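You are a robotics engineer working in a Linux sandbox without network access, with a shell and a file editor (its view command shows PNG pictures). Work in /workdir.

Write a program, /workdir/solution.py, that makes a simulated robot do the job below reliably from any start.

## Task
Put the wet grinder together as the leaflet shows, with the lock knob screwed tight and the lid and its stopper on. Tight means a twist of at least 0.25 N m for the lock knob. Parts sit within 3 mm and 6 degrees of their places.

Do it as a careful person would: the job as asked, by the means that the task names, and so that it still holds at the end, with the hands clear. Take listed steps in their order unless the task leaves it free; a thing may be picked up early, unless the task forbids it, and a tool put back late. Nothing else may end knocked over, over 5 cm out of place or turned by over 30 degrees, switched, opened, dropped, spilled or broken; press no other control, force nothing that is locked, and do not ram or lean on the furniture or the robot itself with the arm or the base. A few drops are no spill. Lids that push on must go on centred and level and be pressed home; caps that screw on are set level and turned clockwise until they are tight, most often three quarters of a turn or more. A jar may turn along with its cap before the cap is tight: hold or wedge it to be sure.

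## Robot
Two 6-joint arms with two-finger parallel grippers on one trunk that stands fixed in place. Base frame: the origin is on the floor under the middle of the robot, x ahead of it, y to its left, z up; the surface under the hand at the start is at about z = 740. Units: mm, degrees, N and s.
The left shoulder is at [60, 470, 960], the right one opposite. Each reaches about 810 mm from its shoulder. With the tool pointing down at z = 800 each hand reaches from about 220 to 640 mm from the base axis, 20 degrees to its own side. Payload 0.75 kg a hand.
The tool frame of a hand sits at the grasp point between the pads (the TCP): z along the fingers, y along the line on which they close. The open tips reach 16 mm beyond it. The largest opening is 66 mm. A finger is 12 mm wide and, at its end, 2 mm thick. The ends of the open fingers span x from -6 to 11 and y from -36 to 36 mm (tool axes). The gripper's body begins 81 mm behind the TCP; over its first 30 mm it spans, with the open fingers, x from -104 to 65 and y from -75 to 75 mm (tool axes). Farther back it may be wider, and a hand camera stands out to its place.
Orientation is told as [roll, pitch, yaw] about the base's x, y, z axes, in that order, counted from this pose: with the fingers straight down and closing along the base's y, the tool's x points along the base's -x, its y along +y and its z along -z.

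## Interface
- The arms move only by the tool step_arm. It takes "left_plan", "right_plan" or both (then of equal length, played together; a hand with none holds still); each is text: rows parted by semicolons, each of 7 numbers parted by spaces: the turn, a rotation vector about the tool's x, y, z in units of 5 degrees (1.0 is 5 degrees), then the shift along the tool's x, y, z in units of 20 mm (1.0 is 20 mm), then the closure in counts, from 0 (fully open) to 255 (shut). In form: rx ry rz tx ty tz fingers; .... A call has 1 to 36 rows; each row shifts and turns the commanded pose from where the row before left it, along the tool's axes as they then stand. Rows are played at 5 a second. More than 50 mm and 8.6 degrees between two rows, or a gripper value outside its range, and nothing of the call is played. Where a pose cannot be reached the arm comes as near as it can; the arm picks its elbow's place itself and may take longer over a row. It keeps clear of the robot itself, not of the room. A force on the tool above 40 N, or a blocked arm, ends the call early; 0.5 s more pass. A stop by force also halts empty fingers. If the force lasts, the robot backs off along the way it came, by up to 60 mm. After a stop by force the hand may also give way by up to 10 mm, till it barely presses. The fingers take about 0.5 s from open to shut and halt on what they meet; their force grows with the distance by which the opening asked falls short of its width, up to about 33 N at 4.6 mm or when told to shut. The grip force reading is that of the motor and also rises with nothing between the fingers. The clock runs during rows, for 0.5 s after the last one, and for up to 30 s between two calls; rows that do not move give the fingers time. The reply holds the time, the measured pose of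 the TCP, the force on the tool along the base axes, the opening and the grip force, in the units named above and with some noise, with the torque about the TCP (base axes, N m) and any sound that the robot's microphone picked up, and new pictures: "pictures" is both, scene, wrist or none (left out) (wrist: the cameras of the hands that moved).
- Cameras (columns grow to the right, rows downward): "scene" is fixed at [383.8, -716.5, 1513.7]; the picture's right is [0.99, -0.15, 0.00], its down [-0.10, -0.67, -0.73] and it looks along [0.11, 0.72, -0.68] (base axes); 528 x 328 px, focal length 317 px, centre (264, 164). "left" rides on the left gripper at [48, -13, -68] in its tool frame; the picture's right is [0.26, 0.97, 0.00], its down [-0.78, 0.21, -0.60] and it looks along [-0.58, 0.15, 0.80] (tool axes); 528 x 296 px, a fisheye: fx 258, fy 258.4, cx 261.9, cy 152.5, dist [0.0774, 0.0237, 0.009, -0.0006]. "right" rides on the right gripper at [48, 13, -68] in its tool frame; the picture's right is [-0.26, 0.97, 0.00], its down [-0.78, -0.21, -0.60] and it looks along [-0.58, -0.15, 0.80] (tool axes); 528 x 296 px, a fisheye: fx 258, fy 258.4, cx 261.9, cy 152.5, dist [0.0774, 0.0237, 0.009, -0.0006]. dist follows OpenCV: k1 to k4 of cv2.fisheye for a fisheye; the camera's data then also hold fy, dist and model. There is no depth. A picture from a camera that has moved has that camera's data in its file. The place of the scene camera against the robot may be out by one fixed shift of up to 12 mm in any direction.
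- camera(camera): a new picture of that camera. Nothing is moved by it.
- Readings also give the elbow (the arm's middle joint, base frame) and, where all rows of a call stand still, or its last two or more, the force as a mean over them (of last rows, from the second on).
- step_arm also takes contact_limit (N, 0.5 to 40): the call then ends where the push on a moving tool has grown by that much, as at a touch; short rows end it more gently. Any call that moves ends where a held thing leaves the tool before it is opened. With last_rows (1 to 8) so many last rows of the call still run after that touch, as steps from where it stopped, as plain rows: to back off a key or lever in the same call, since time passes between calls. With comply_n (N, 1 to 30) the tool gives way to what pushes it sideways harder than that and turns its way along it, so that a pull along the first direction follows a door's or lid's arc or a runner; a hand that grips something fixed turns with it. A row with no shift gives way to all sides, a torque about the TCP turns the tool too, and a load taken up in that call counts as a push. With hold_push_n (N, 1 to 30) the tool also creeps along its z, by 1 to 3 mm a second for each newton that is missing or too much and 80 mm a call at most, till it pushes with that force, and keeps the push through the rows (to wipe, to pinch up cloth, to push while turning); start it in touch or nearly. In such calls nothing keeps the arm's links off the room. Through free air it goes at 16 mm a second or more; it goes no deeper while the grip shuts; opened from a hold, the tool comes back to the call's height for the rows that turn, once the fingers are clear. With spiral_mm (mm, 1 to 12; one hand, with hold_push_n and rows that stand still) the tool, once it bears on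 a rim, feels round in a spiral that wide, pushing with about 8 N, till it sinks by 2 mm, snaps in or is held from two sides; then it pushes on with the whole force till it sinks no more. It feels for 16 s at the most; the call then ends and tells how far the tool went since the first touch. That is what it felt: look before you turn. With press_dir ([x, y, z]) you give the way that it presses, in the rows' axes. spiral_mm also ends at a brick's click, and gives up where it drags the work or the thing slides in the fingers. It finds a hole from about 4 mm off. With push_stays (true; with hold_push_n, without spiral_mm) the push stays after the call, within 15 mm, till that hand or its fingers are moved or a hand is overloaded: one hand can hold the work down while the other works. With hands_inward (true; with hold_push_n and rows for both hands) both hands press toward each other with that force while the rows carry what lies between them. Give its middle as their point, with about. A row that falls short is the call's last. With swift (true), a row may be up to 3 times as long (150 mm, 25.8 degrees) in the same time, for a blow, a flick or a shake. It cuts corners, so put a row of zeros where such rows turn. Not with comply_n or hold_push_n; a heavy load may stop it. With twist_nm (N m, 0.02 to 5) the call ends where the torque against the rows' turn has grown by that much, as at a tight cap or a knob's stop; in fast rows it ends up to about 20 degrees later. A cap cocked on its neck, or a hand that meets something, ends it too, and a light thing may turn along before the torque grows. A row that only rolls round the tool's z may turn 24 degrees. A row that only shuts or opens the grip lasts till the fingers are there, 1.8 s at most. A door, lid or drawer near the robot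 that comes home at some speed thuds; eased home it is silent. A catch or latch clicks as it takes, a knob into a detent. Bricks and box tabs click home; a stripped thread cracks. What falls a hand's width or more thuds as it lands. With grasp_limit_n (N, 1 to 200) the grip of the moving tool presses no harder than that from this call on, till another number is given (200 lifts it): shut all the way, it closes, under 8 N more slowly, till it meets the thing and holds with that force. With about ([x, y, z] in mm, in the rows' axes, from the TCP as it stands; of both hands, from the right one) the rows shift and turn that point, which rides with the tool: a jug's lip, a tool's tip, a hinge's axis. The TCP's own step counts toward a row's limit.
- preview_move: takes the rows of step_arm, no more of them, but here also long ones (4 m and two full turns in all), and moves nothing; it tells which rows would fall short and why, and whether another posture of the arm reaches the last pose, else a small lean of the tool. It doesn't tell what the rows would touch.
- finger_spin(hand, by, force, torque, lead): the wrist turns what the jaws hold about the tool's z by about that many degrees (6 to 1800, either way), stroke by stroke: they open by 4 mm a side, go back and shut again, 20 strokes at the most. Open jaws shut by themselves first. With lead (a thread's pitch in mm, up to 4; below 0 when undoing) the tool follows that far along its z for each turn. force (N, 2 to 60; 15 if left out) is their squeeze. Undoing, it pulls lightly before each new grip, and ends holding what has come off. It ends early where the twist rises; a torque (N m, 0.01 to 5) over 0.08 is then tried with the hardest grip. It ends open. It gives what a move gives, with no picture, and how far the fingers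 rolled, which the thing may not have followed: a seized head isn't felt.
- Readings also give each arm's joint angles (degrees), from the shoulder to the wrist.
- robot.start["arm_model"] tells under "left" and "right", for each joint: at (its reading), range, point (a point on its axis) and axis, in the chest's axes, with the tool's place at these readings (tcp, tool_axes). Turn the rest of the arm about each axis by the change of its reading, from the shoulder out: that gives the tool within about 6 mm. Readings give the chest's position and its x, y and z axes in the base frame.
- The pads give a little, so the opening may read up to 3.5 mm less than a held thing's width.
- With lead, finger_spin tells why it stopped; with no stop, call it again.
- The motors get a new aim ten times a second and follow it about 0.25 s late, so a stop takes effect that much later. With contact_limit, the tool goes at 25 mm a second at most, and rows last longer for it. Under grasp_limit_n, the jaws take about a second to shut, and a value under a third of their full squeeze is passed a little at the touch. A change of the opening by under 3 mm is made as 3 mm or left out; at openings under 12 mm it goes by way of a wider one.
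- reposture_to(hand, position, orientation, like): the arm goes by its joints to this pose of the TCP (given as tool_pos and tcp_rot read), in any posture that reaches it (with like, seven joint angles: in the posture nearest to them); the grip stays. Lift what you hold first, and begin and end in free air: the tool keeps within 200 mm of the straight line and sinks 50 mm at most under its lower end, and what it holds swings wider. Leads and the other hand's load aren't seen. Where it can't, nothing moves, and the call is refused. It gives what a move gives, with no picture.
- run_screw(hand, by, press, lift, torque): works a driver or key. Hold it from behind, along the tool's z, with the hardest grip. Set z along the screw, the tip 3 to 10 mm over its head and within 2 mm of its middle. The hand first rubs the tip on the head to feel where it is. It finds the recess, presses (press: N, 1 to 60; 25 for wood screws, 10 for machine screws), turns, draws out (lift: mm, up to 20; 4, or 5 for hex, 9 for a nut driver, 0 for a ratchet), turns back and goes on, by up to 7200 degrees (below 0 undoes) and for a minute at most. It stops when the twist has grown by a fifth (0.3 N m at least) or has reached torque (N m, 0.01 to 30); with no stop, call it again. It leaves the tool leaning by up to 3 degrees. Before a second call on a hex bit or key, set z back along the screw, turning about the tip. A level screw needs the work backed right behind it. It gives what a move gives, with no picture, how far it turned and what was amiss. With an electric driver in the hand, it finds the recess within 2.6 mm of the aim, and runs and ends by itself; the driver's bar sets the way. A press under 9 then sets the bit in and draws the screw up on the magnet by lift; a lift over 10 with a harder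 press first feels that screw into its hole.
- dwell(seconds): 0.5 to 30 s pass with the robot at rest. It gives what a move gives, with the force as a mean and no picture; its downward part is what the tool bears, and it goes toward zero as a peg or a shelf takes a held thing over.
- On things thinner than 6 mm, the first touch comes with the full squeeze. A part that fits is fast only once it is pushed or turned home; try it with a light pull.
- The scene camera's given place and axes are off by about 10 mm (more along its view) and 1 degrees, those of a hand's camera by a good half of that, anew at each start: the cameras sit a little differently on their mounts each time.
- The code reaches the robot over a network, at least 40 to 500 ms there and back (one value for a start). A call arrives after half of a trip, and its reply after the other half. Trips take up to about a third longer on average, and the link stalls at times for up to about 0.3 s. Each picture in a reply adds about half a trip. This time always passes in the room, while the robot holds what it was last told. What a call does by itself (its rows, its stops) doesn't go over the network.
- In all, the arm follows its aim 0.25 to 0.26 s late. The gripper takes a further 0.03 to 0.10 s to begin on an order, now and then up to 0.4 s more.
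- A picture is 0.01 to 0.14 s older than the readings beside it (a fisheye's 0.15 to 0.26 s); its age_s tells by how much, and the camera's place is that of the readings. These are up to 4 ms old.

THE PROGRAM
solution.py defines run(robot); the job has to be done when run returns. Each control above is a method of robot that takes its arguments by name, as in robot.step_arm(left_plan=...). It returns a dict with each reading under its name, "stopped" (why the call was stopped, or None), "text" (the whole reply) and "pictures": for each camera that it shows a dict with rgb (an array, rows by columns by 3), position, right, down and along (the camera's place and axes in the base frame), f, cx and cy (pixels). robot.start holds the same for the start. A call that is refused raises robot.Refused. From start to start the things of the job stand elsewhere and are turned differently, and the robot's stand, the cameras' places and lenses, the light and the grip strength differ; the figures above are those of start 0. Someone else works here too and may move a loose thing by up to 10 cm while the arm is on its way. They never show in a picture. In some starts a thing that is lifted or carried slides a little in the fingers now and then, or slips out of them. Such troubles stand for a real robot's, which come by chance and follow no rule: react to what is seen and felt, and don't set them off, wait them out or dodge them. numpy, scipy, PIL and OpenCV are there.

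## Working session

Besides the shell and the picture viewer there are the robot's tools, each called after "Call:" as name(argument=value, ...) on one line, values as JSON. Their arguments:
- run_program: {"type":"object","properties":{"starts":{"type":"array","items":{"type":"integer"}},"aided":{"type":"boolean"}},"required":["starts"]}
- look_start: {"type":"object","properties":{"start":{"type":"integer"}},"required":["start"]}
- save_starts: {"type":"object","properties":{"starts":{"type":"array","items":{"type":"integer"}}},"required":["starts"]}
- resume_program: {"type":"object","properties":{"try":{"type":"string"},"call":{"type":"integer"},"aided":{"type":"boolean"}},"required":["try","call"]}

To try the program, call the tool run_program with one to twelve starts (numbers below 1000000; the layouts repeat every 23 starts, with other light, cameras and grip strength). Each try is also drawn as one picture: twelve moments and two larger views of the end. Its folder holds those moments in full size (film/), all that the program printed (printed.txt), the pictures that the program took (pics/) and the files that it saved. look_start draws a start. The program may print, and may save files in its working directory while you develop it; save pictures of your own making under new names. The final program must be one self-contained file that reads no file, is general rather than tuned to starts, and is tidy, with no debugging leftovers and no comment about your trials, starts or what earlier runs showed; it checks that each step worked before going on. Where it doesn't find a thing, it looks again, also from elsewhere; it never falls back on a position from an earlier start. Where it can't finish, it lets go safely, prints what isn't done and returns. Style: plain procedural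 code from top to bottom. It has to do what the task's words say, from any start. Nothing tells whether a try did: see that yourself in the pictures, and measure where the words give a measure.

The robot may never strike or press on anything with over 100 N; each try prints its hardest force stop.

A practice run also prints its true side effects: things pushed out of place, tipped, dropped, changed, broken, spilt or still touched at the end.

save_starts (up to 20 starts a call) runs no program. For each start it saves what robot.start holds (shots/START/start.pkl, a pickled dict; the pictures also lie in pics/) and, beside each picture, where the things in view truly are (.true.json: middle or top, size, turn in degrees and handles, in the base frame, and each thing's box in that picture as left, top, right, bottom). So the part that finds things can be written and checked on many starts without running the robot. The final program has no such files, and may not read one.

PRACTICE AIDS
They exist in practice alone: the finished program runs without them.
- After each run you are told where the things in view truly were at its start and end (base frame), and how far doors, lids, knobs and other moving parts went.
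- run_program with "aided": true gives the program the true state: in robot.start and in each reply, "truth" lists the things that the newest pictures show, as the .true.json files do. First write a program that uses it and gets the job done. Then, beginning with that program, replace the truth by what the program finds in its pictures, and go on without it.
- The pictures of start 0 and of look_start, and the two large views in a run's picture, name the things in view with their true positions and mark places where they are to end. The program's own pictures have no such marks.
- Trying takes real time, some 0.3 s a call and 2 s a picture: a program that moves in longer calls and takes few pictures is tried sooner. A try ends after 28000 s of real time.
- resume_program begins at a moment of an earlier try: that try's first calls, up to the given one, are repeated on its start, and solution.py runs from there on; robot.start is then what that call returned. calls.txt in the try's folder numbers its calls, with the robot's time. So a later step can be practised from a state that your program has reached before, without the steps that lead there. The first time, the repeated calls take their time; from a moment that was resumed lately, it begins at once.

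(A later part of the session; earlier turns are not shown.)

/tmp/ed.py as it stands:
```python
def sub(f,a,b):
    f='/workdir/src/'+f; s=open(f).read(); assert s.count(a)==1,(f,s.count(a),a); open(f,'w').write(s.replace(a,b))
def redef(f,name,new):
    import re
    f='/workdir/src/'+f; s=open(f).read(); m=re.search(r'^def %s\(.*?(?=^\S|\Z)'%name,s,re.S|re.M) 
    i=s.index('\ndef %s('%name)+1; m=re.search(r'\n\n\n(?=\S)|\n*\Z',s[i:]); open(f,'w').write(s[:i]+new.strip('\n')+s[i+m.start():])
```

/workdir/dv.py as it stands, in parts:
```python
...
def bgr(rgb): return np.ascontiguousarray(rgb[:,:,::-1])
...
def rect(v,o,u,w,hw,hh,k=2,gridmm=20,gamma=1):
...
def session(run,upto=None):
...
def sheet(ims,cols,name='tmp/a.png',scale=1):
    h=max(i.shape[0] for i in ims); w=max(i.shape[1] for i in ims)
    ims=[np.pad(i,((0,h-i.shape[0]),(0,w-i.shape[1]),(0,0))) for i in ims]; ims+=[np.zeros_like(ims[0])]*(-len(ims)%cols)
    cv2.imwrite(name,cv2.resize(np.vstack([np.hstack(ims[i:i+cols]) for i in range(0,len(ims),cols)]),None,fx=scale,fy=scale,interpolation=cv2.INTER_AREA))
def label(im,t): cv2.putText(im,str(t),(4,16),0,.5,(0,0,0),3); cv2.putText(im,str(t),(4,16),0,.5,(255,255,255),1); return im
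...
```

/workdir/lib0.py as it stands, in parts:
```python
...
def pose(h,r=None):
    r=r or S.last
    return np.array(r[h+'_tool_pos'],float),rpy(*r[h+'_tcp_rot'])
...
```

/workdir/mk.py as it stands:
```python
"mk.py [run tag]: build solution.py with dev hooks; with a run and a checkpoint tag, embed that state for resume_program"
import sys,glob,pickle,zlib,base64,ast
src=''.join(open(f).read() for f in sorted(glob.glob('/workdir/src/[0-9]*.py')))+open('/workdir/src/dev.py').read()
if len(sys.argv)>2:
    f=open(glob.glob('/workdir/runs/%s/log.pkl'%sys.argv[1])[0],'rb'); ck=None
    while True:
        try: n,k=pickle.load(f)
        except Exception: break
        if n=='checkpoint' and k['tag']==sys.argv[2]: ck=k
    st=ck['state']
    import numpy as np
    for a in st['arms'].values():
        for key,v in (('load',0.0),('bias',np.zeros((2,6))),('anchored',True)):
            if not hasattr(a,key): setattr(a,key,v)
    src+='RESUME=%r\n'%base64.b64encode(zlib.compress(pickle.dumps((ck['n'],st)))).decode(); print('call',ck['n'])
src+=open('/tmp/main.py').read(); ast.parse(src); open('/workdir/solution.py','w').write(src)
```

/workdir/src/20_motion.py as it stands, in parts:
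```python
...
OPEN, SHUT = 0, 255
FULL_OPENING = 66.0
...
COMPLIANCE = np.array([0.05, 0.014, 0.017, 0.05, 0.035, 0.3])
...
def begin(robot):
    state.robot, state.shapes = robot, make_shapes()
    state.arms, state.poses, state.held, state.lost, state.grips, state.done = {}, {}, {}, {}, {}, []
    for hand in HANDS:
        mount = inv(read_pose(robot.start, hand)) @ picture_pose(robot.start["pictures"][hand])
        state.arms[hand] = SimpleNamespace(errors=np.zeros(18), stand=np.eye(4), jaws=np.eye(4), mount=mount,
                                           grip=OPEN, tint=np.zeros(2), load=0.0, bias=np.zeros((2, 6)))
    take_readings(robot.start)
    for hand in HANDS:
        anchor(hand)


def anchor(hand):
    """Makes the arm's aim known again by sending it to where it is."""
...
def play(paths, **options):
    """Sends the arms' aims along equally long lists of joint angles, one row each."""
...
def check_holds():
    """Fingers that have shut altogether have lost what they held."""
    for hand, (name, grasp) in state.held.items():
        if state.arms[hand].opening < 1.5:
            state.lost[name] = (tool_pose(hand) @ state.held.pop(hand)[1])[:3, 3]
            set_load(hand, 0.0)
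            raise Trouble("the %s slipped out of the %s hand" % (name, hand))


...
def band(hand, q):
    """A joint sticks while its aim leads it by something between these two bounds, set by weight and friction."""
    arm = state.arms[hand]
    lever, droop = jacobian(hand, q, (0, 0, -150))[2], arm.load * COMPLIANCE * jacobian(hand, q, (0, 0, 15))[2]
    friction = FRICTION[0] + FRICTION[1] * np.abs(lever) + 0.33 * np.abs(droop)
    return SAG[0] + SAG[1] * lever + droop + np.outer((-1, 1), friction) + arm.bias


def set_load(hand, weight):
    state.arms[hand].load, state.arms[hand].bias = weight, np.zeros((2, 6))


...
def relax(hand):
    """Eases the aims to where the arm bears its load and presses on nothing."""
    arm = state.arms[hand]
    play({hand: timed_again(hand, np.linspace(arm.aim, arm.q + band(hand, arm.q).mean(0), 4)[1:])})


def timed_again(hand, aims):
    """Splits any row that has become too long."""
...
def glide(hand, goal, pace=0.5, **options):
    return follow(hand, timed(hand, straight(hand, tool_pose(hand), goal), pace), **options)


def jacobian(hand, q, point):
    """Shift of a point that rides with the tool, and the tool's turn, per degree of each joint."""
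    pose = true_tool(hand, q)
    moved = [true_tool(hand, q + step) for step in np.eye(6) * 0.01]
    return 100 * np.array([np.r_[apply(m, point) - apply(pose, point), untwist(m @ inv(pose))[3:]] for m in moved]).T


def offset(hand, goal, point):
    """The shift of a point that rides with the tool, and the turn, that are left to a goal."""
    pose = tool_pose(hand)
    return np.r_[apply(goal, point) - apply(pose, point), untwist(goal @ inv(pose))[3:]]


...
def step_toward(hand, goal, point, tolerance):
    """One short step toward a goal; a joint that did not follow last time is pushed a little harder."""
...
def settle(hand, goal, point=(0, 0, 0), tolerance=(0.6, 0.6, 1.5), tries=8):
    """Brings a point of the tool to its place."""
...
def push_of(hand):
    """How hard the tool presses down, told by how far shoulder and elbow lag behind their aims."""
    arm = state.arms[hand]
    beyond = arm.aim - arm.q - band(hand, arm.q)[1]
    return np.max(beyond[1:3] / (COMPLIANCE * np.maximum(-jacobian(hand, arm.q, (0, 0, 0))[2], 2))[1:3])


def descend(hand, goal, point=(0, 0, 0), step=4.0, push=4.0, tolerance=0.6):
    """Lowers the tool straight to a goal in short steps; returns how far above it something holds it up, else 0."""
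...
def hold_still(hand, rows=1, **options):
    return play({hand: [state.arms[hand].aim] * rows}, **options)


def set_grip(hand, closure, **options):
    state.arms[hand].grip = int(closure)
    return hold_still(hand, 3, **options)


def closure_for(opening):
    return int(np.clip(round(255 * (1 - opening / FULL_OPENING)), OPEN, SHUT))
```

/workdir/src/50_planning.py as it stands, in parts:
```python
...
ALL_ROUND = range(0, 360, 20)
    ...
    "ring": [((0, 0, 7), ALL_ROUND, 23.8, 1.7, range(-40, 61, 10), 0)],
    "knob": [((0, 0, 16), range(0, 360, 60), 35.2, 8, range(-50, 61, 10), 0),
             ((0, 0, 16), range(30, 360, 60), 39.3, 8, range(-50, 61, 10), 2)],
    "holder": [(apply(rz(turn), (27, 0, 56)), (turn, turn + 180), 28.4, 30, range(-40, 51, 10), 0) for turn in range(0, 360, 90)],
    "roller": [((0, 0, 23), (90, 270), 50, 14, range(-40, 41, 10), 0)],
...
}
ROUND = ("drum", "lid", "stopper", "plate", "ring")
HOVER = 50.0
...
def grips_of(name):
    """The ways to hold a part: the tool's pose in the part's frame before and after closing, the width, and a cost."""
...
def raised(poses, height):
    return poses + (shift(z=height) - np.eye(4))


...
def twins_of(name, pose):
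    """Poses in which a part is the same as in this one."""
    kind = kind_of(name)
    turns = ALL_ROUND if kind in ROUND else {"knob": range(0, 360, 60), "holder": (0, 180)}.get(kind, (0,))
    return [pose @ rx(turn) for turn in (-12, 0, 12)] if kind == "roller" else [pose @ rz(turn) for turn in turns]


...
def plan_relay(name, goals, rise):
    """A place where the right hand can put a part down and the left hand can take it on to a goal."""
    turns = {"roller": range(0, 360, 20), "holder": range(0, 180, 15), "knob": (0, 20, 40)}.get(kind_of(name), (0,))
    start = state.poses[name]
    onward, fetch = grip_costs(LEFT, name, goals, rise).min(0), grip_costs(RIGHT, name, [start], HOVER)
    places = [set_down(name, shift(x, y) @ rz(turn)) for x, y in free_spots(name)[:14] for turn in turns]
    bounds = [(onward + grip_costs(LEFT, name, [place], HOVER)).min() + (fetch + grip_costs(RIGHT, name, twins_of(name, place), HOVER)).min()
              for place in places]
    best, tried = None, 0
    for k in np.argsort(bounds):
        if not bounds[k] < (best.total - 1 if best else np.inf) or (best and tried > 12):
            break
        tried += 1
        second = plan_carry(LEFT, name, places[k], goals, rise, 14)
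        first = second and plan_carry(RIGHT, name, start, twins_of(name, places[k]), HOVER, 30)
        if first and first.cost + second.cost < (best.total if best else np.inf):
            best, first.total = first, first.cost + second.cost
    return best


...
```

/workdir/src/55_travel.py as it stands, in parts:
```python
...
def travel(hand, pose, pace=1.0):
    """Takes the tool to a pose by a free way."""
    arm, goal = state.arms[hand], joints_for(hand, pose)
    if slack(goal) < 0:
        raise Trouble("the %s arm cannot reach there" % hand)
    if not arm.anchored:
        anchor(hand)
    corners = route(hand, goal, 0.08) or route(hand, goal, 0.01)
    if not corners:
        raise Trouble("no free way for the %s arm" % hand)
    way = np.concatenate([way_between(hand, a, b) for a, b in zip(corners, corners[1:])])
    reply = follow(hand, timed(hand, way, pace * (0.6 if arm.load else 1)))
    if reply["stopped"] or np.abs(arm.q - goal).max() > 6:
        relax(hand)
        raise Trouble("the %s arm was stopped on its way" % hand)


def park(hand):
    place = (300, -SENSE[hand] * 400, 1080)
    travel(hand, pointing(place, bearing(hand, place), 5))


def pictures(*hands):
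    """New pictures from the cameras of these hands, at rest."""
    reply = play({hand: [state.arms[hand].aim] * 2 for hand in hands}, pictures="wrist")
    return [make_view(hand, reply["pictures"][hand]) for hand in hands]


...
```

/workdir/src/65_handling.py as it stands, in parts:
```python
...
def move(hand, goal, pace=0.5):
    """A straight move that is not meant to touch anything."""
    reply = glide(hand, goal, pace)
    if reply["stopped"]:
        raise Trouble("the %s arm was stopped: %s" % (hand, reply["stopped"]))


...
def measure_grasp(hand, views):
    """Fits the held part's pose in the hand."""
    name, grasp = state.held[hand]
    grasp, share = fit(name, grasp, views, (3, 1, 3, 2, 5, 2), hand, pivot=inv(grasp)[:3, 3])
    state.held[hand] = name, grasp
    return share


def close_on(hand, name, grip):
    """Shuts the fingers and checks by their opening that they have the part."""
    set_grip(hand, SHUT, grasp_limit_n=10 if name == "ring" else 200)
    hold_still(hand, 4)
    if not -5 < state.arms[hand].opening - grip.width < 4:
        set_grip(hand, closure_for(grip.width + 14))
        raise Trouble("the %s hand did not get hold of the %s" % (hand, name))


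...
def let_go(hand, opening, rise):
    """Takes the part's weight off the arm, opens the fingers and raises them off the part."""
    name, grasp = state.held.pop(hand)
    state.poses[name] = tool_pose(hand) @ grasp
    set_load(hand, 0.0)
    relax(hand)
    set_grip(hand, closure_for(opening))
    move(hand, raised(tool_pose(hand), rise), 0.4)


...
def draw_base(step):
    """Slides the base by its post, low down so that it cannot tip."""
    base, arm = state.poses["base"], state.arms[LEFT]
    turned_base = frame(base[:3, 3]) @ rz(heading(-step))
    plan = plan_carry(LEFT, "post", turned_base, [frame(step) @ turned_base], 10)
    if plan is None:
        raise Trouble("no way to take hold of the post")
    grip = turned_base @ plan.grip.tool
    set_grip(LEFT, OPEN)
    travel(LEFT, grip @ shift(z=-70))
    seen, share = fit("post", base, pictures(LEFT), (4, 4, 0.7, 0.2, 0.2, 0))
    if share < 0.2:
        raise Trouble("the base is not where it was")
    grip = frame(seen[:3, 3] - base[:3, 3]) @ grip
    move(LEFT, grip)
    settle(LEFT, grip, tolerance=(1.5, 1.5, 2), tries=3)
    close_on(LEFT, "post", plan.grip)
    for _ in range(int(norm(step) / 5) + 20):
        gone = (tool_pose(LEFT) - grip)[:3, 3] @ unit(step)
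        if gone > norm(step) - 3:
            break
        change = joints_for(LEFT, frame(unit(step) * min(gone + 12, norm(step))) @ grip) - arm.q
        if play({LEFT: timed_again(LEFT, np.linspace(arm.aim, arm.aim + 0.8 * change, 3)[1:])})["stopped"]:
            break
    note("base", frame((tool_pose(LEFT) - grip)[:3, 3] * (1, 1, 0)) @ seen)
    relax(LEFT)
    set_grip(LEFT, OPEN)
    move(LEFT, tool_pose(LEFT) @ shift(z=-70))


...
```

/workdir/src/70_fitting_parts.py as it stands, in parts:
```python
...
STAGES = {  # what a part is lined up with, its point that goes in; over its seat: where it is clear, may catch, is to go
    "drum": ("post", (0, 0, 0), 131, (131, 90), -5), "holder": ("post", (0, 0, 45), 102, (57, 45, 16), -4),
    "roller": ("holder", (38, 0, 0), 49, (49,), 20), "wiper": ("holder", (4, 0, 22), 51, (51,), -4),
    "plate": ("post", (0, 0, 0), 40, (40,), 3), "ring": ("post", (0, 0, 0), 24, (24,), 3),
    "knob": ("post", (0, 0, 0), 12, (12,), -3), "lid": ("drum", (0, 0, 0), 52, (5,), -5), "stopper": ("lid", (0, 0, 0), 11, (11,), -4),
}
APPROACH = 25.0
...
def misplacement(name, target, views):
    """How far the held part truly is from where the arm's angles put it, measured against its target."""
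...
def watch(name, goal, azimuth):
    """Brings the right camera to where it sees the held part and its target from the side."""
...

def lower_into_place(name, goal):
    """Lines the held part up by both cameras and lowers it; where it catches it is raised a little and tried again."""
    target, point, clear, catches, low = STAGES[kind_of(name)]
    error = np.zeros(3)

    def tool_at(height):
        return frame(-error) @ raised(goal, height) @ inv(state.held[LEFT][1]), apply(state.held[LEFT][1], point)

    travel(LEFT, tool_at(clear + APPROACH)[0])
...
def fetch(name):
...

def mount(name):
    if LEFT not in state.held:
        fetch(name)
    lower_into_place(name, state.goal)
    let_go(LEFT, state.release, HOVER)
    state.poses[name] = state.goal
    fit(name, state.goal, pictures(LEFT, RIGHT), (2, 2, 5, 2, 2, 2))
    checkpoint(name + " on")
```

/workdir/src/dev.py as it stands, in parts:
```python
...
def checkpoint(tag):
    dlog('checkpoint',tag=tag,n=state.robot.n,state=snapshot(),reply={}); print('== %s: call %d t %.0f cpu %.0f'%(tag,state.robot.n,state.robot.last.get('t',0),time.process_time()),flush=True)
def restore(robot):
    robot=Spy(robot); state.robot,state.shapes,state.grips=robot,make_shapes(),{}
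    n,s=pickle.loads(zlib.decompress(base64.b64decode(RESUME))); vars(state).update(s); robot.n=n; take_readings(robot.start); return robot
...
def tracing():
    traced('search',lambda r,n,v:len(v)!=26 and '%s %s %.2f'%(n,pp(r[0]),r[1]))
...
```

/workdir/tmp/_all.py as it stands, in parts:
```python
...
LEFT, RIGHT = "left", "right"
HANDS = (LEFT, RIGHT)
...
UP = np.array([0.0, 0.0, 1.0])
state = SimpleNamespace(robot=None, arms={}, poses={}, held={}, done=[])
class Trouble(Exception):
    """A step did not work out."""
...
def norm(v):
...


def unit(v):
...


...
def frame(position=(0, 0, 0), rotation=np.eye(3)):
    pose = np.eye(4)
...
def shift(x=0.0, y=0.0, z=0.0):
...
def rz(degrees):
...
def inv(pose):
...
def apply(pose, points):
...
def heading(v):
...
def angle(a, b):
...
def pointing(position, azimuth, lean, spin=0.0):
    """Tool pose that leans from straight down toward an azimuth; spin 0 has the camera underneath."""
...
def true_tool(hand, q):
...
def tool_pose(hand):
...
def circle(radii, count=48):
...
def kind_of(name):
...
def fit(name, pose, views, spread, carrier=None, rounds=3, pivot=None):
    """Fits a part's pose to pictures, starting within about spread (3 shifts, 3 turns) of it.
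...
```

```bash
cd /workdir && cat > /tmp/e3.py <<'E'
exec(open('/tmp/ed.py').read())
sub('55_travel.py','''    if not arm.anchored:
        anchor(hand)
''','''    if not arm.anchored or arm.load < 10:
        anchor(hand)
''')
sub('65_handling.py','''    set_grip(hand, closure_for(opening))
    move(hand, raised(tool_pose(hand), rise), 0.4)
''','''    open_to(hand, opening)
    move(hand, raised(tool_pose(hand), rise), 0.4)
''')
sub('65_handling.py','''    set_load(hand, 0.0)
    relax(hand)
    open_to''','''    set_load(hand, 0.0)
    open_to''')
sub('65_handling.py','''    for hand in HANDS:
        relax(hand)
    set_grip(RIGHT, closure_for(grip.width + 20))
''','''    relax(LEFT)
    open_to(RIGHT, grip.width + 20)
''')
sub('65_handling.py','''    relax(LEFT)
    set_grip(LEFT, OPEN)
    move(LEFT, tool_pose(LEFT) @ shift(z=-70))''','''    open_to(LEFT, FULL_OPENING)
    move(LEFT, tool_pose(LEFT) @ shift(z=-70))''')
sub('65_handling.py','''        set_grip(hand, closure_for(grip.width + 14))
''','''        open_to(hand, grip.width + 14)
''')
sub('20_motion.py','''def closure_for(opening):''','''def open_to(hand, opening):
    """Opens the fingers with the arm at ease; that may shift the arm's aim."""
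    relax(hand)
    set_grip(hand, closure_for(opening))
    anchor(hand)


def press(hand, force):
    """Pushes straight down with about this force, by aiming each joint ahead by its share of it."""
    arm = state.arms[hand]
    for share in (0.4, 0.7, 1, 1, 1):
        levers = -jacobian(hand, arm.q, (0, 0, 0))[2]
        low, high = band(hand, arm.q)
        lead = (low + high) / 2 + (high - low) / 2 * np.clip(levers, -1, 1) + share * force * COMPLIANCE * levers
        if play({hand: timed_again(hand, np.linspace(arm.aim, arm.q + lead, 3)[1:])})["stopped"]:
            return anchor(hand)
        print("      press %.0f" % (share * force), tool_pose(hand)[:3, 3], arm.force)
    relax(hand)


def closure_for(opening):''')
sub('50_planning.py','''    "knob": [((0, 0, 16), range(0, 360, 60), 35.2, 8, range(-50, 61, 10), 0),
             ((0, 0, 16), range(30, 360, 60), 39.3, 8, range(-50, 61, 10), 2)],
''','''    "knob": [((0, 0, 16), ALL_ROUND, 38.5, 8, range(-50, 61, 10), 0)],
''')
sub('50_planning.py','''ROUND = ("drum", "lid", "stopper", "plate", "ring")''','''ROUND = ("drum", "lid", "stopper", "plate", "ring", "knob")''')
sub('50_planning.py','''{"knob": range(0, 360, 60), "holder": (0, 180)}.get(kind, (0,))''','''(0, 180) if kind == "holder" else (0,)''')
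sub('50_planning.py',''', "holder": range(0, 180, 15), "knob": (0, 20, 40)}''',''', "holder": range(0, 180, 15)}''')
s=open('/workdir/src/70_fitting_parts.py').read()
s=s[:s.index('def mount(name)')].replace('"knob": ("post", (0, 0, 0), 12, (12,), -3)','"knob": ("post", (0, 0, 0), 12, (), 2)')
open('/workdir/src/70_fitting_parts.py','w').write(s.rstrip()+'\n\n\n')
redef('70_fitting_parts.py','lower_into_place','''
def line_up(name, goal):
    """Holds the part over its place and measures with both cameras how far off it truly is."""
    target, point, clear, _, _ = STAGES[kind_of(name)]
    travel(LEFT, raised(goal, clear + APPROACH) @ inv(state.held[LEFT][1]))
    descend(LEFT, raised(goal, clear + 10) @ inv(state.held[LEFT][1]), apply(state.held[LEFT][1], point))
    views = []
    for azimuth in (40, -40):
        watch(name, goal, azimuth)
        views += pictures(RIGHT)
    views += pictures(LEFT)
    measure_grasp(LEFT, views)
    error = misplacement(name, target, views)
    print("   error", error, "views %.0f apart" % angle(*[v.pose[:3, 3] - tool_pose(LEFT)[:3, 3] for v in views[:2]]))
    return frame(-error) @ goal


def lower_into_place(name, goal):
    """Lowers the held part; where it catches it is raised a little and tried again, feeling round for the way in."""
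    _, point, clear, catches, low = STAGES[kind_of(name)]
    grasp = state.held[LEFT][1]

    def tool_at(height, aside=(0, 0)):
        return shift(*aside, height) @ goal @ inv(grasp), apply(grasp, point)

    for catch in catches:
        descend(LEFT, *tool_at(catch + 5), push=6, tolerance=0.8)
        for aside in np.r_[np.zeros((2, 2)), circle(1.5, 5), circle(2.8, 7)]:
            settle(LEFT, *tool_at(catch + 3, aside), (0.4, 0.4, 1.5))
            miss = offset(LEFT, *tool_at(catch + 3, aside))
            short = descend(LEFT, *tool_at(max(catch - 6, low), aside), step=2, tolerance=0.4)
            print("   [%d] at %d aside %s miss %s short %.1f push %.1f" % (state.robot.n, catch, aside, miss.round(1), short, push_of(LEFT)))
            if not short or short + max(catch - 6, low) < max(catch - 3.5, 2):
                goal = shift(*aside) @ goal
                break
        else:
            raise Trouble("the %s does not go into its place" % name)
    short = descend(LEFT, *tool_at(low), push=6, tolerance=0.8)
    print("   [%d] on: short %.1f push %.1f" % (state.robot.n, short, push_of(LEFT)), offset(LEFT, *tool_at(0)))
    return short + low
''')
s=open('/workdir/src/70_fitting_parts.py').read()
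s=s.replace('"knob": ("post", (0, 0, 0), 12, (), 2)','"knob": ("post", (0, 0, 0), 12, (15,), 3)')
open('/workdir/src/70_fitting_parts.py','w').write(s)
open('/workdir/src/80_job.py','w').write('''# ---------------------------------------------------------------- the lock knob

STROKE = 150.0
TWIST = 0.5


def roll_wrist(to, pace, **options):
    """Rolls the left wrist to an angle; lower angles are clockwise from above."""
    arm = state.arms[LEFT]
    aims = np.linspace(arm.aim, np.r_[arm.aim[:5], to], int(abs(to - arm.aim[5]) / pace) + 2)[1:]
    stopped = play({LEFT: aims}, **options)["stopped"]
    if stopped:
        anchor(LEFT)
    return stopped


def regrip_knob():
    """Lets the knob go, rolls the wrist back and takes it again."""
    grasp = state.held.pop(LEFT)[1]
    state.poses["knob"] = tool_pose(LEFT) @ grasp
    open_to(LEFT, 56)
    if roll_wrist(STROKE, 22):
        raise Trouble("the left wrist could not roll back")
    knob, share = fit("knob", state.poses["knob"], pictures(LEFT), (3, 3, 2, 0.7, 0.7, 10))
    if share < 0.12:
        state.lost["knob"] = state.poses.pop("knob")[:3, 3]
        raise Trouble("the knob has left the stud")
    grip = grips_of("knob")[0]
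    turn = heading(tool_pose(LEFT)[:3, 1]) - 90
    settle(LEFT, pointing(knob[:3, 3] + (0, 0, 24), turn, 0), tolerance=(1.2, 1.2, 1.5), tries=4)
    close_on(LEFT, "knob", grip)
    state.held[LEFT] = "knob", inv(tool_pose(LEFT)) @ knob
    del state.poses["knob"]


def screw_down(seat):
    """Turns the knob, which is held on the stud, clockwise stroke by stroke till it is tight."""
    park(RIGHT)
    stops = 0
    for stroke in range(14):
        height, start = ((tool_pose(LEFT) @ state.held[LEFT][1]) - seat)[2, 3], state.arms[LEFT].q[5]
        if height > 5:
            step_toward(LEFT, raised(tool_pose(LEFT), -2), (0, 0, 0), (1.5, 1.5, 0.7))
        stopped = roll_wrist(-STROKE, 4 if stops else 10, twist_nm=TWIST)
        print("   [%d] knob %.1f high, turned %.0f, push %.1f torque %.2f" % (state.robot.n, height, start - state.arms[LEFT].q[5], push_of(LEFT), state.arms[LEFT].torque[2]))
        stops = stops + 1 if stopped else 0
        if stops > 1 and start - state.arms[LEFT].q[5] < 25:
            return
        regrip_knob()
    raise Trouble("the knob does not get tight")


# ---------------------------------------------------------------- the job

PARTS = ("drum", "holder", "roller 1", "roller 2", "wiper 1", "wiper 2", "plate", "ring", "knob", "lid", "stopper")


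def put_on(name):
    """Puts the part that the left hand holds in its place."""
    goal = line_up(name, state.goal)
    checkpoint(name + " lined up")
    height = lower_into_place(name, goal)
    checkpoint(name + " down")
    if name == "knob":
        screw_down(goal)
    if name in ("lid", "stopper"):
        press(LEFT, 26)
    let_go(LEFT, state.release, HOVER)
    state.poses[name] = state.goal
    fit(name, state.goal, pictures(LEFT, RIGHT), (2, 2, 5, 2, 2, 2))
    checkpoint(name + " on")


def recover():
    """After a trouble: brings both hands to rest and away from what they touch."""
    for hand, arm in state.arms.items():
        anchor(hand)
        hold_still(hand, 4)
        if hand not in state.held and arm.opening < 1.5:
            open_to(hand, 20)
        glide(hand, raised(tool_pose(hand), 40), 0.4)


def mount(name):
    """Fetches a part and puts it on, going on from wherever a trouble has left the work."""
    for _ in range(6):
        try:
            if LEFT not in state.held:
                fetch(name)
            return put_on(name)
        except Trouble as trouble:
            print("Trying again: %s." % trouble)
            checkpoint("trouble %d" % state.robot.n)
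            recover()
    raise Trouble("the %s could not be put on" % name)


''')
E
python3 /tmp/e3.py; cat > /tmp/main.py <<'E'
def run(robot):
    restore(robot); tracing()
    for name in ('knob','lid','stopper'):
        mount(name)
    park(LEFT); park(RIGHT)
E
python3 mk.py 020_start0 'ring on'
```

```text
call 711
```

Call:
resume_program(try="020_start0", call=711)

```text
start 0: the program ran to its end; ended at 1511 s after 320 calls; force stops 0; side effects: none; picture: runs/025_start0/film.png
truly, at the start (base frame, mm): grinder base middle [500.0, 86.0, 875.0], turned -76.0 degrees; grinder drum middle [390.0, 421.0, 795.0], turned 86.0 degrees; roller holder middle [680.0, -166.0, 771.0], turned 92.0 degrees; stone roller middle [419.0, -137.0, 782.0], turned -90.0 degrees; batter wiper middle [390.0, -368.0, 785.0], turned -90.0 degrees; stone roller middle [419.0, -242.0, 782.0], turned -90.0 degrees; batter wiper middle [450.0, -368.0, 785.0], turned -90.0 degrees; pressure plate middle [576.0, -198.0, 756.0], turned 180.0 degrees; buffer ring middle [736.0, -302.0, 746.0], turned -155.0 degrees; grinder lid middle [645.0, 496.0, 792.0], turned 73.0 degrees; lid stopper middle [508.0, -305.0, 763.0], turned 90.0 degrees; lock knob middle [643.0, -360.0, 752.0], turned 77.0 degrees; draining board middle [490.0, -260.0, 751.0], turned -90.0 degrees
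truly, at the end (base frame, mm): grinder base middle [437.0, 142.0, 875.0], turned -94.0 degrees; grinder drum middle [439.0, 143.0, 925.0], turned 38.0 degrees; roller holder middle [439.0, 142.0, 938.0], turned 86.0 degrees; stone roller middle [445.0, 193.0, 928.0], turned 82.0 degrees; batter wiper middle [381.0, 146.0, 931.0], turned 176.0 degrees; stone roller middle [437.0, 90.0, 928.0], turned -92.0 degrees; batter wiper middle [496.0, 138.0, 931.0], turned -3.0 degrees; pressure plate middle [439.0, 142.0, 977.0], turned -54.0 degrees; grinder lid middle [441.0, 142.0, 1010.0], turned 20.0 degrees; lid stopper middle [441.0, 141.0, 1059.0], turned 117.0 degrees; lock knob middle [439.0, 142.0, 1009.0], turned 139.0 degrees; draining board middle [510.0, 414.0, 744.0], turned -94.0 degrees; draining board middle [490.0, -260.0, 751.0], turned -91.0 degrees; lunch carrier leaflet middle [-40.0, 691.0, 1113.0], turned 0.0 degrees
 0.3 -1.3 -0.9 -1.4  0.2] short 0.0 push 1.8
   [934] on: short 4.2 push 4.7 [-1.06  0.45  0.83  0.24 -0.02 -0.15]
== lid down: call 934 t 1383 cpu 10
      press 10 [ 436.39  144.68 1055.5 ] [-1.   0.2 12.6]
      press 18 [ 436.59  144.78 1055.3 ] [ 3.6 -2.6 23.8]
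      press 26 [ 436.69  145.06 1053.6 ] [ 6.8 -6.5 34.2]
      press 26 [ 436.4   145.06 1052.1 ] [ 4.7 -4.3 33.3]
      press 26 [ 436.4   145.05 1052.09] [ 5.9 -6.6 35.9]
   [945] fit lid in put_on by lr: 0.54 d [ 0.4  0.6 -3.5 -0.2 -0.5 -0. ]
== lid on: call 945 t 1395 cpu 11
   [951] fit stopper in confirm by r: 0.66 d [-1.2 -0.5 -0.2 -0.   0.1 -0. ]
   [953] fit stopper in confirm by r: 0.65 d [ 0.3  0.1  0.   0.   0.  -0. ]
   [959] close_on right stopper opening 16.4
   [961] fit stopper in measure_grasp by r: 0.63 d [ 0.4 -0.1  0.5 -0.2 -0.5 -0.1]
   [964] fit stopper in measure_grasp by r: 0.57 d [ 0.   0.  -0.2 -0.1  0.4 -0. ]
   [981] fit stopper in confirm by l: 0.50 d [ 0.2  1.6 -0.9  0.1  0.1 -0. ]
   [983] fit stopper in confirm by l: 0.45 d [ 0.5 -0.3 -0.9  0.1  0.1 -0. ]
   [990] close_on left stopper opening 16.4
   [992] fit stopper in measure_grasp by l: 0.42 d [-0.8  0.3  0.5  0.2  4.4 -0.1]
== stopper held: call 992 t 1458 cpu 12
   [1005] fit stopper in measure_grasp by rrl: 0.37 d [ 0.9 -0.2 -1.2  0.2 -4.6  0. ]
   [1005] fit stopper in misplacement by r: 0.26 d [ 1.3  0.5  0.3  0.  -0.   0. ]
   [1005] fit lid in misplacement by r: 0.29 d [ 1.4 -0.6 -3.2  0.   0.   0. ]
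   [1005] fit stopper in misplacement by r: 0.32 d [ 0.7 -0.8  0.2  0.  -0.   0. ]
   [1005] fit lid in misplacement by r: 0.46 d [ 1.2  0.5 -2.5  0.   0.  -0. ]
   [1005] fit stopper in misplacement by l: 0.55 d [-0.2 -0.3 -0.2 -0.  -0.  -0. ]
   [1005] fit lid in misplacement by l: 0.70 d [-0.3  0.5 -3.1 -0.  -0.   0. ]
   error [-0.01 -0.86  3.08] views 72 apart
== stopper lined up: call 1005 t 1480 cpu 14
   [1013] at 11 aside [0. 0.] miss [-0.1 -0.1 -1.3  0.2  0.7 -0.4] short 0.0 push 1.4
   [1016] on: short 4.7 push 7.7 [-0.01  1.09 -0.69 -0.36 -0.27  0.03]
== stopper down: call 1016 t 1490 cpu 14
      press 10 [ 435.18  144.81 1076.09] [ 0.9 -0.8 13.8]
      press 18 [ 435.38  144.81 1075.99] [ 3.6 -3.5 25.5]
      press 26 [ 435.39  144.71 1074.89] [ 3.9 -3.5 31. ]
      press 26 [ 435.49  144.7  1074.78] [ 7.4 -6.1 36.1]
      press 26 [ 435.58  144.69 1074.77] [ 6.1 -5.6 36.7]
   [1027] fit stopper in put_on by lr: 0.49 d [-0.1 -0.4 -2.5  0.5  1.  -0. ]
== stopper on: call 1027 t 1503 cpu 14
```

```bash
cd /workdir && grep -v "fit .* in \(confirm\|measure_grasp\|misplacement\)" runs/025_start0/printed.txt | head -48 | cut -c1-170; cat start0/pics/000_scene.json | head -c 1500; ls start0 start0/pics
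```

```text
   [725] close_on right knob opening 36.9
   [758] close_on left knob opening 37.5
== knob held: call 760 t 1114 cpu 3
   error [ 1.27 -0.27 -0.1 ] views 53 apart
== knob lined up: call 770 t 1134 cpu 6
   [781] at 15 aside [0. 0.] miss [ 0.1  0.2  0.4 -1.2 -1.1 -0. ] short 0.0 push 2.3
   [783] on: short 5.5 push 10.3 [-0.64 -0.12 -8.5  -0.68 -0.59  0.03]
== knob down: call 783 t 1145 cpu 6
   [787] knob 8.5 high, turned 118, push -1.0 torque 0.14
   [792] fit knob in regrip_knob by l: 0.30 d [-1.1  0.9  0.1  0.1 -0.1 -0.5]
   [794] close_on left knob opening 37.5
   [796] knob 8.0 high, turned 299, push -0.6 torque 0.11
   [801] fit knob in regrip_knob by l: 0.31 d [-0.  -0.2  0.1  0.  -0.1  0.6]
   [803] close_on left knob opening 37.5
   [805] knob 6.7 high, turned 299, push -2.7 torque 0.06
   [810] fit knob in regrip_knob by l: 0.30 d [-0.2 -0.2  0.4 -0.  -0.1  1.7]
   [812] close_on left knob opening 37.2
   [814] knob 5.7 high, turned 299, push -3.1 torque 0.10
   [819] fit knob in regrip_knob by l: 0.28 d [ 0.1  0.2 -0.   0.1 -0.1  1.2]
   [821] close_on left knob opening 37.2
   [822] knob 4.7 high, turned 300, push 0.6 torque 0.11
   [827] fit knob in regrip_knob by l: 0.27 d [-0.5  0.3 -0.6  0.1 -0.1  4.5]
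   [833] close_on left knob opening 36.6
   [834] knob 3.8 high, turned 299, push 0.5 torque 0.17
   [839] fit knob in regrip_knob by l: 0.29 d [-0.3 -0.1 -0.   0.2 -0.   0.6]
   [842] close_on left knob opening 36.3
   [843] knob 2.8 high, turned 300, push -1.2 torque 0.10
   [848] fit knob in regrip_knob by l: 0.29 d [-0.5  0.2  0.1  0.1  0.1  1.3]
   [853] close_on left knob opening 36.3
   [854] stopped: stopped in row 29 (left hand): the torque grew by the amount asked; the commanded pose is now the measured one
   [855] knob 1.9 high, turned 283, push -2.9 torque -0.02
   [860] fit knob in regrip_knob by l: 0.26 d [-0.6  0.4 -0.1 -0.1  0.   1.9]
   [864] close_on left knob opening 37.2
   [865] stopped: stopped in row 5 (left hand): the torque grew by the amount asked; the commanded pose is now the measured one
   [866] knob 0.7 high, turned 13, push -2.2 torque 0.00
   [871] fit knob in put_on by lr: 0.14 d [ 0.3  0.   7.9  0.2  0.1 -0.1]
== knob on: call 871 t 1308 cpu 8
   [887] close_on left lid opening 47.7
== lid held: call 889 t 1330 cpu 8
   error [ 0.39 -0.47  2.99] views 70 apart
== lid lined up: call 902 t 1356 cpu 10
   [918] at 5 aside [0. 0.] miss [ 0.9  0.1 -1.4 -1.2 -2.1 -0.3] short 10.3 push 5.1
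   [928] at 5 aside [0. 0.] miss [-0.1  0.3 -1.3 -0.9 -1.4  0.2] short 0.0 push 1.8
   [934] on: short 4.2 push 4.7 [-1.06  0.45  0.83  0.24 -0.02 -0.15]
== lid down: call 934 t 1383 cpu 10
      press 10 [ 436.39  144.68 1055.5 ] [-1.   0.2 12.6]
      press 18 [ 436.59  144.78 1055.3 ] [ 3.6 -2.6 23.8]
      press 26 [ 436.69  145.06 1053.6 ] [ 6.8 -6.5 34.2]
{"position": [383.8, -716.5, 1513.7], "right": [0.9881, -0.1539, 0.0], "down": [-0.1046, -0.6716, -0.7335], "along": [0.1129, 0.7247, -0.6797], "f": 317.1, "cx": 264.0, "cy": 164.0, "age_s": 0.104}start0:
pics

start0/pics:
000_left.json
000_left.png
000_right.json
000_right.png
000_scene.json
000_scene.png
```

View /workdir/runs/025_start0/film.png

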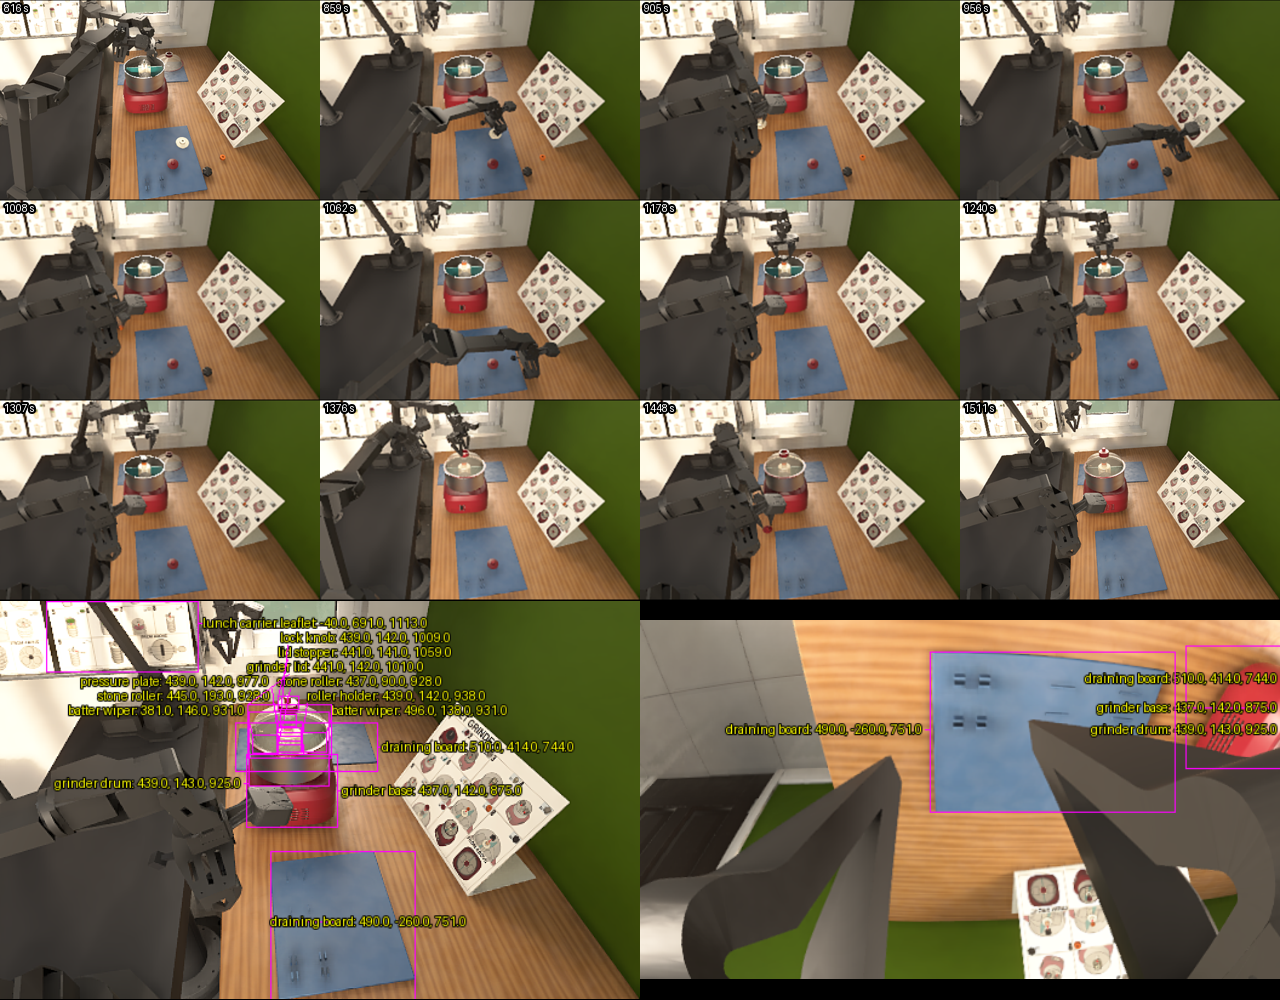

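```bash
cd /workdir && grep "in misplacement\|measure_grasp" runs/025_start0/printed.txt | grep "lid\|drum" | head -9; cat > /tmp/v1.py <<'E'
exec(open('/workdir/dv.py').read())
L,V=session('025_start0','stopper on')
print([(v.n,v.hand[0]) for v in V][-22:])
ims=[]
for v in V:
    if v.hand==RIGHT and (895<v.n<946 or v.n==1027):
        ims.append(label(cv2.resize(bgr(v.rgb),None,fx=1.5,fy=1.5,interpolation=cv2.INTER_CUBIC),'%d %s'%(v.n,v.hand)))
sheet(ims[:4],2)
E
OMP_NUM_THREADS=1 python3 /tmp/v1.py
```

```text
   [889] fit lid in measure_grasp by l: 0.69 d [-0.1  0.5  0.2 -0.5 -0.3  0.2]
   [902] fit lid in measure_grasp by rrl: 0.34 d [-0.1 -0.1  0.   0.2 -0.1  0. ]
   [902] fit lid in misplacement by r: 0.33 d [ 0.7  3.7  5.2 -0.   0.   0. ]
   [902] fit drum in misplacement by r: 0.66 d [ 0.1  0.4  1.2  0.   0.  -0. ]
   [902] fit lid in misplacement by r: 0.28 d [ 0.7 -0.3  1.2  0.   0.  -0. ]
   [902] fit drum in misplacement by r: 0.67 d [-0.4  0.9  0.7  0.  -0.  -0. ]
   [902] fit lid in misplacement by l: 0.75 d [ 0.1 -0.  -0.2  0.   0.  -0. ]
   [902] fit drum in misplacement by l: 0.00 d [0. 0. 0. 0. 0. 0.]
   [1005] fit lid in misplacement by r: 0.29 d [ 1.4 -0.6 -3.2  0.   0.   0. ]
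[(871, 'r'), (871, 'l'), (877, 'l'), (879, 'l'), (889, 'l'), (898, 'r'), (901, 'r'), (902, 'l'), (945, 'r'), (945, 'l'), (951, 'r'), (953, 'r'), (961, 'r'), (964, 'r'), (981, 'l'), (983, 'l'), (992, 'l'), (1001, 'r'), (1004, 'r'), (1005, 'l'), (1027, 'r'), (1027, 'l')]
```

View /workdir/tmp/a.png

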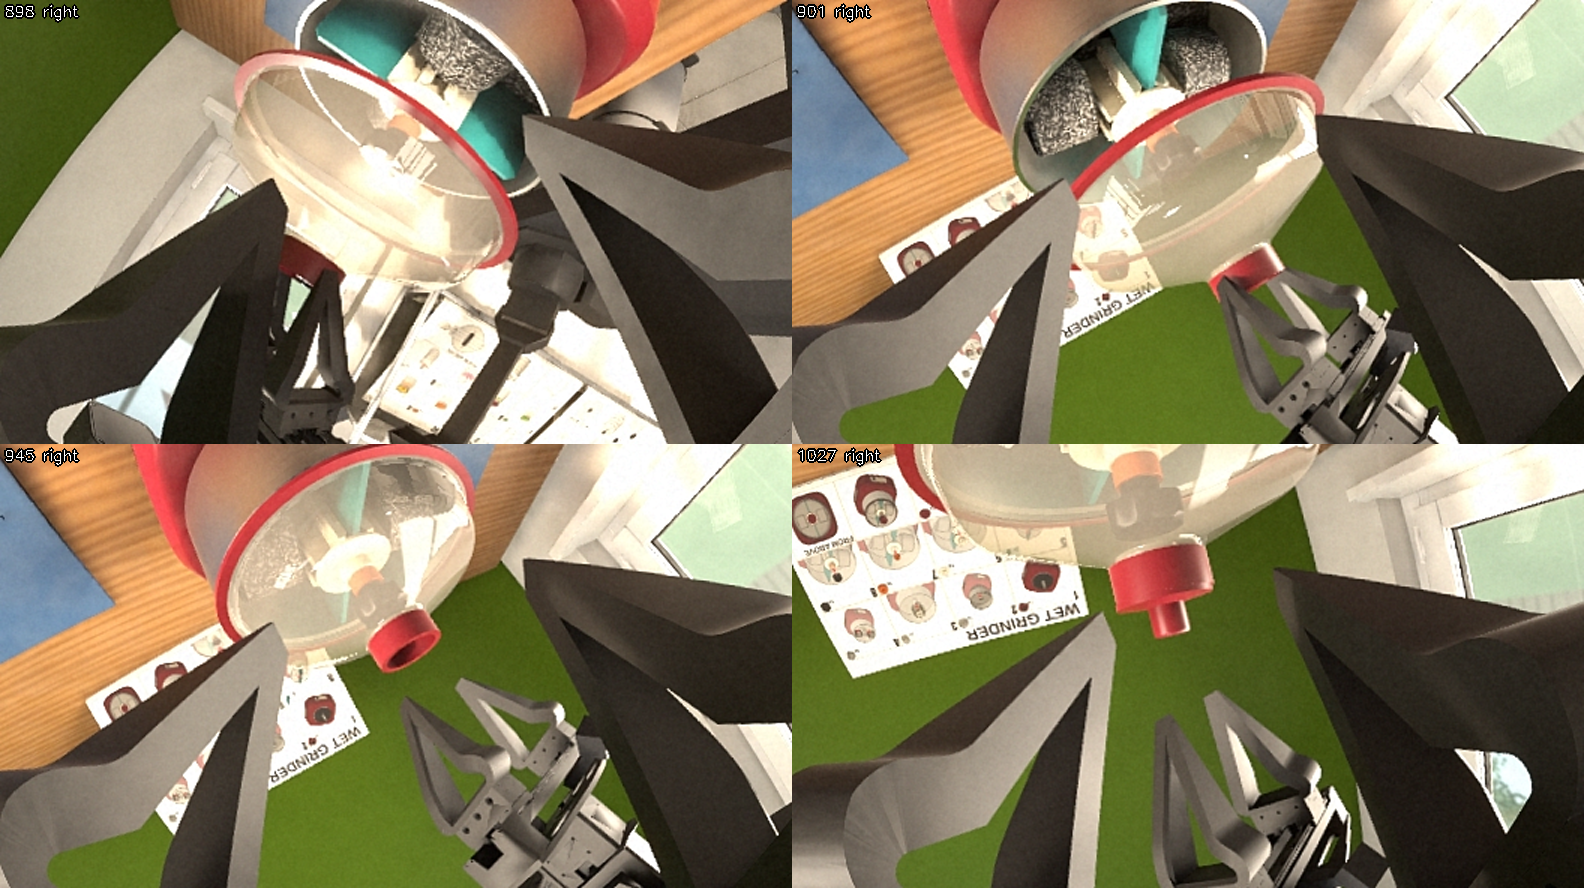

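```bash
cd /workdir && cat > /tmp/v1.py <<'E'
exec(open('/workdir/dv.py').read())
L,V=session('025_start0','stopper on')
ims=[]
for v in V:
    if v.hand==RIGHT and v.n in (898,901,945):
        P=dict(v.poses); P.update({n:true_tool(h,v.hands[h][0])@g for h,(n,g) in v.held.items()})
        c=P['lid'][:3,3].copy()
        if v.n==945: c[2]-=3.8
        d=unit((v.pose[:3,3]-c)*(1,1,0)); u=np.cross(UP,d); dist=norm((v.pose[:3,3]-c)[:2]); print(v.n,c,dist,v.pose[2,3]-c[2])
        for s in (1,-1):
            a=s*np.degrees(np.arccos(108/dist)); r=(rz(a)[:3,:3]@d)
            ims.append(label(rect(v,c+r*100+UP*10,r,UP,25,25,k=6,gridmm=5),'%d'%v.n))
        ims.append(label(rect(v,c+d*108+UP*10,u,UP,25,25,k=6,gridmm=5),'%d near'%v.n))
sheet(ims,5)
E
OMP_NUM_THREADS=1 python3 /tmp/v1.py
```

```text
898 [ 437.5   144.54 1031.16] 249.94330390229507 101.11921384516836
901 [ 437.25  144.35 1030.48] 255.69293422801152 102.5031858677844
945 [435.95 144.4  965.87] 254.5114731811622 167.33197961991164
```

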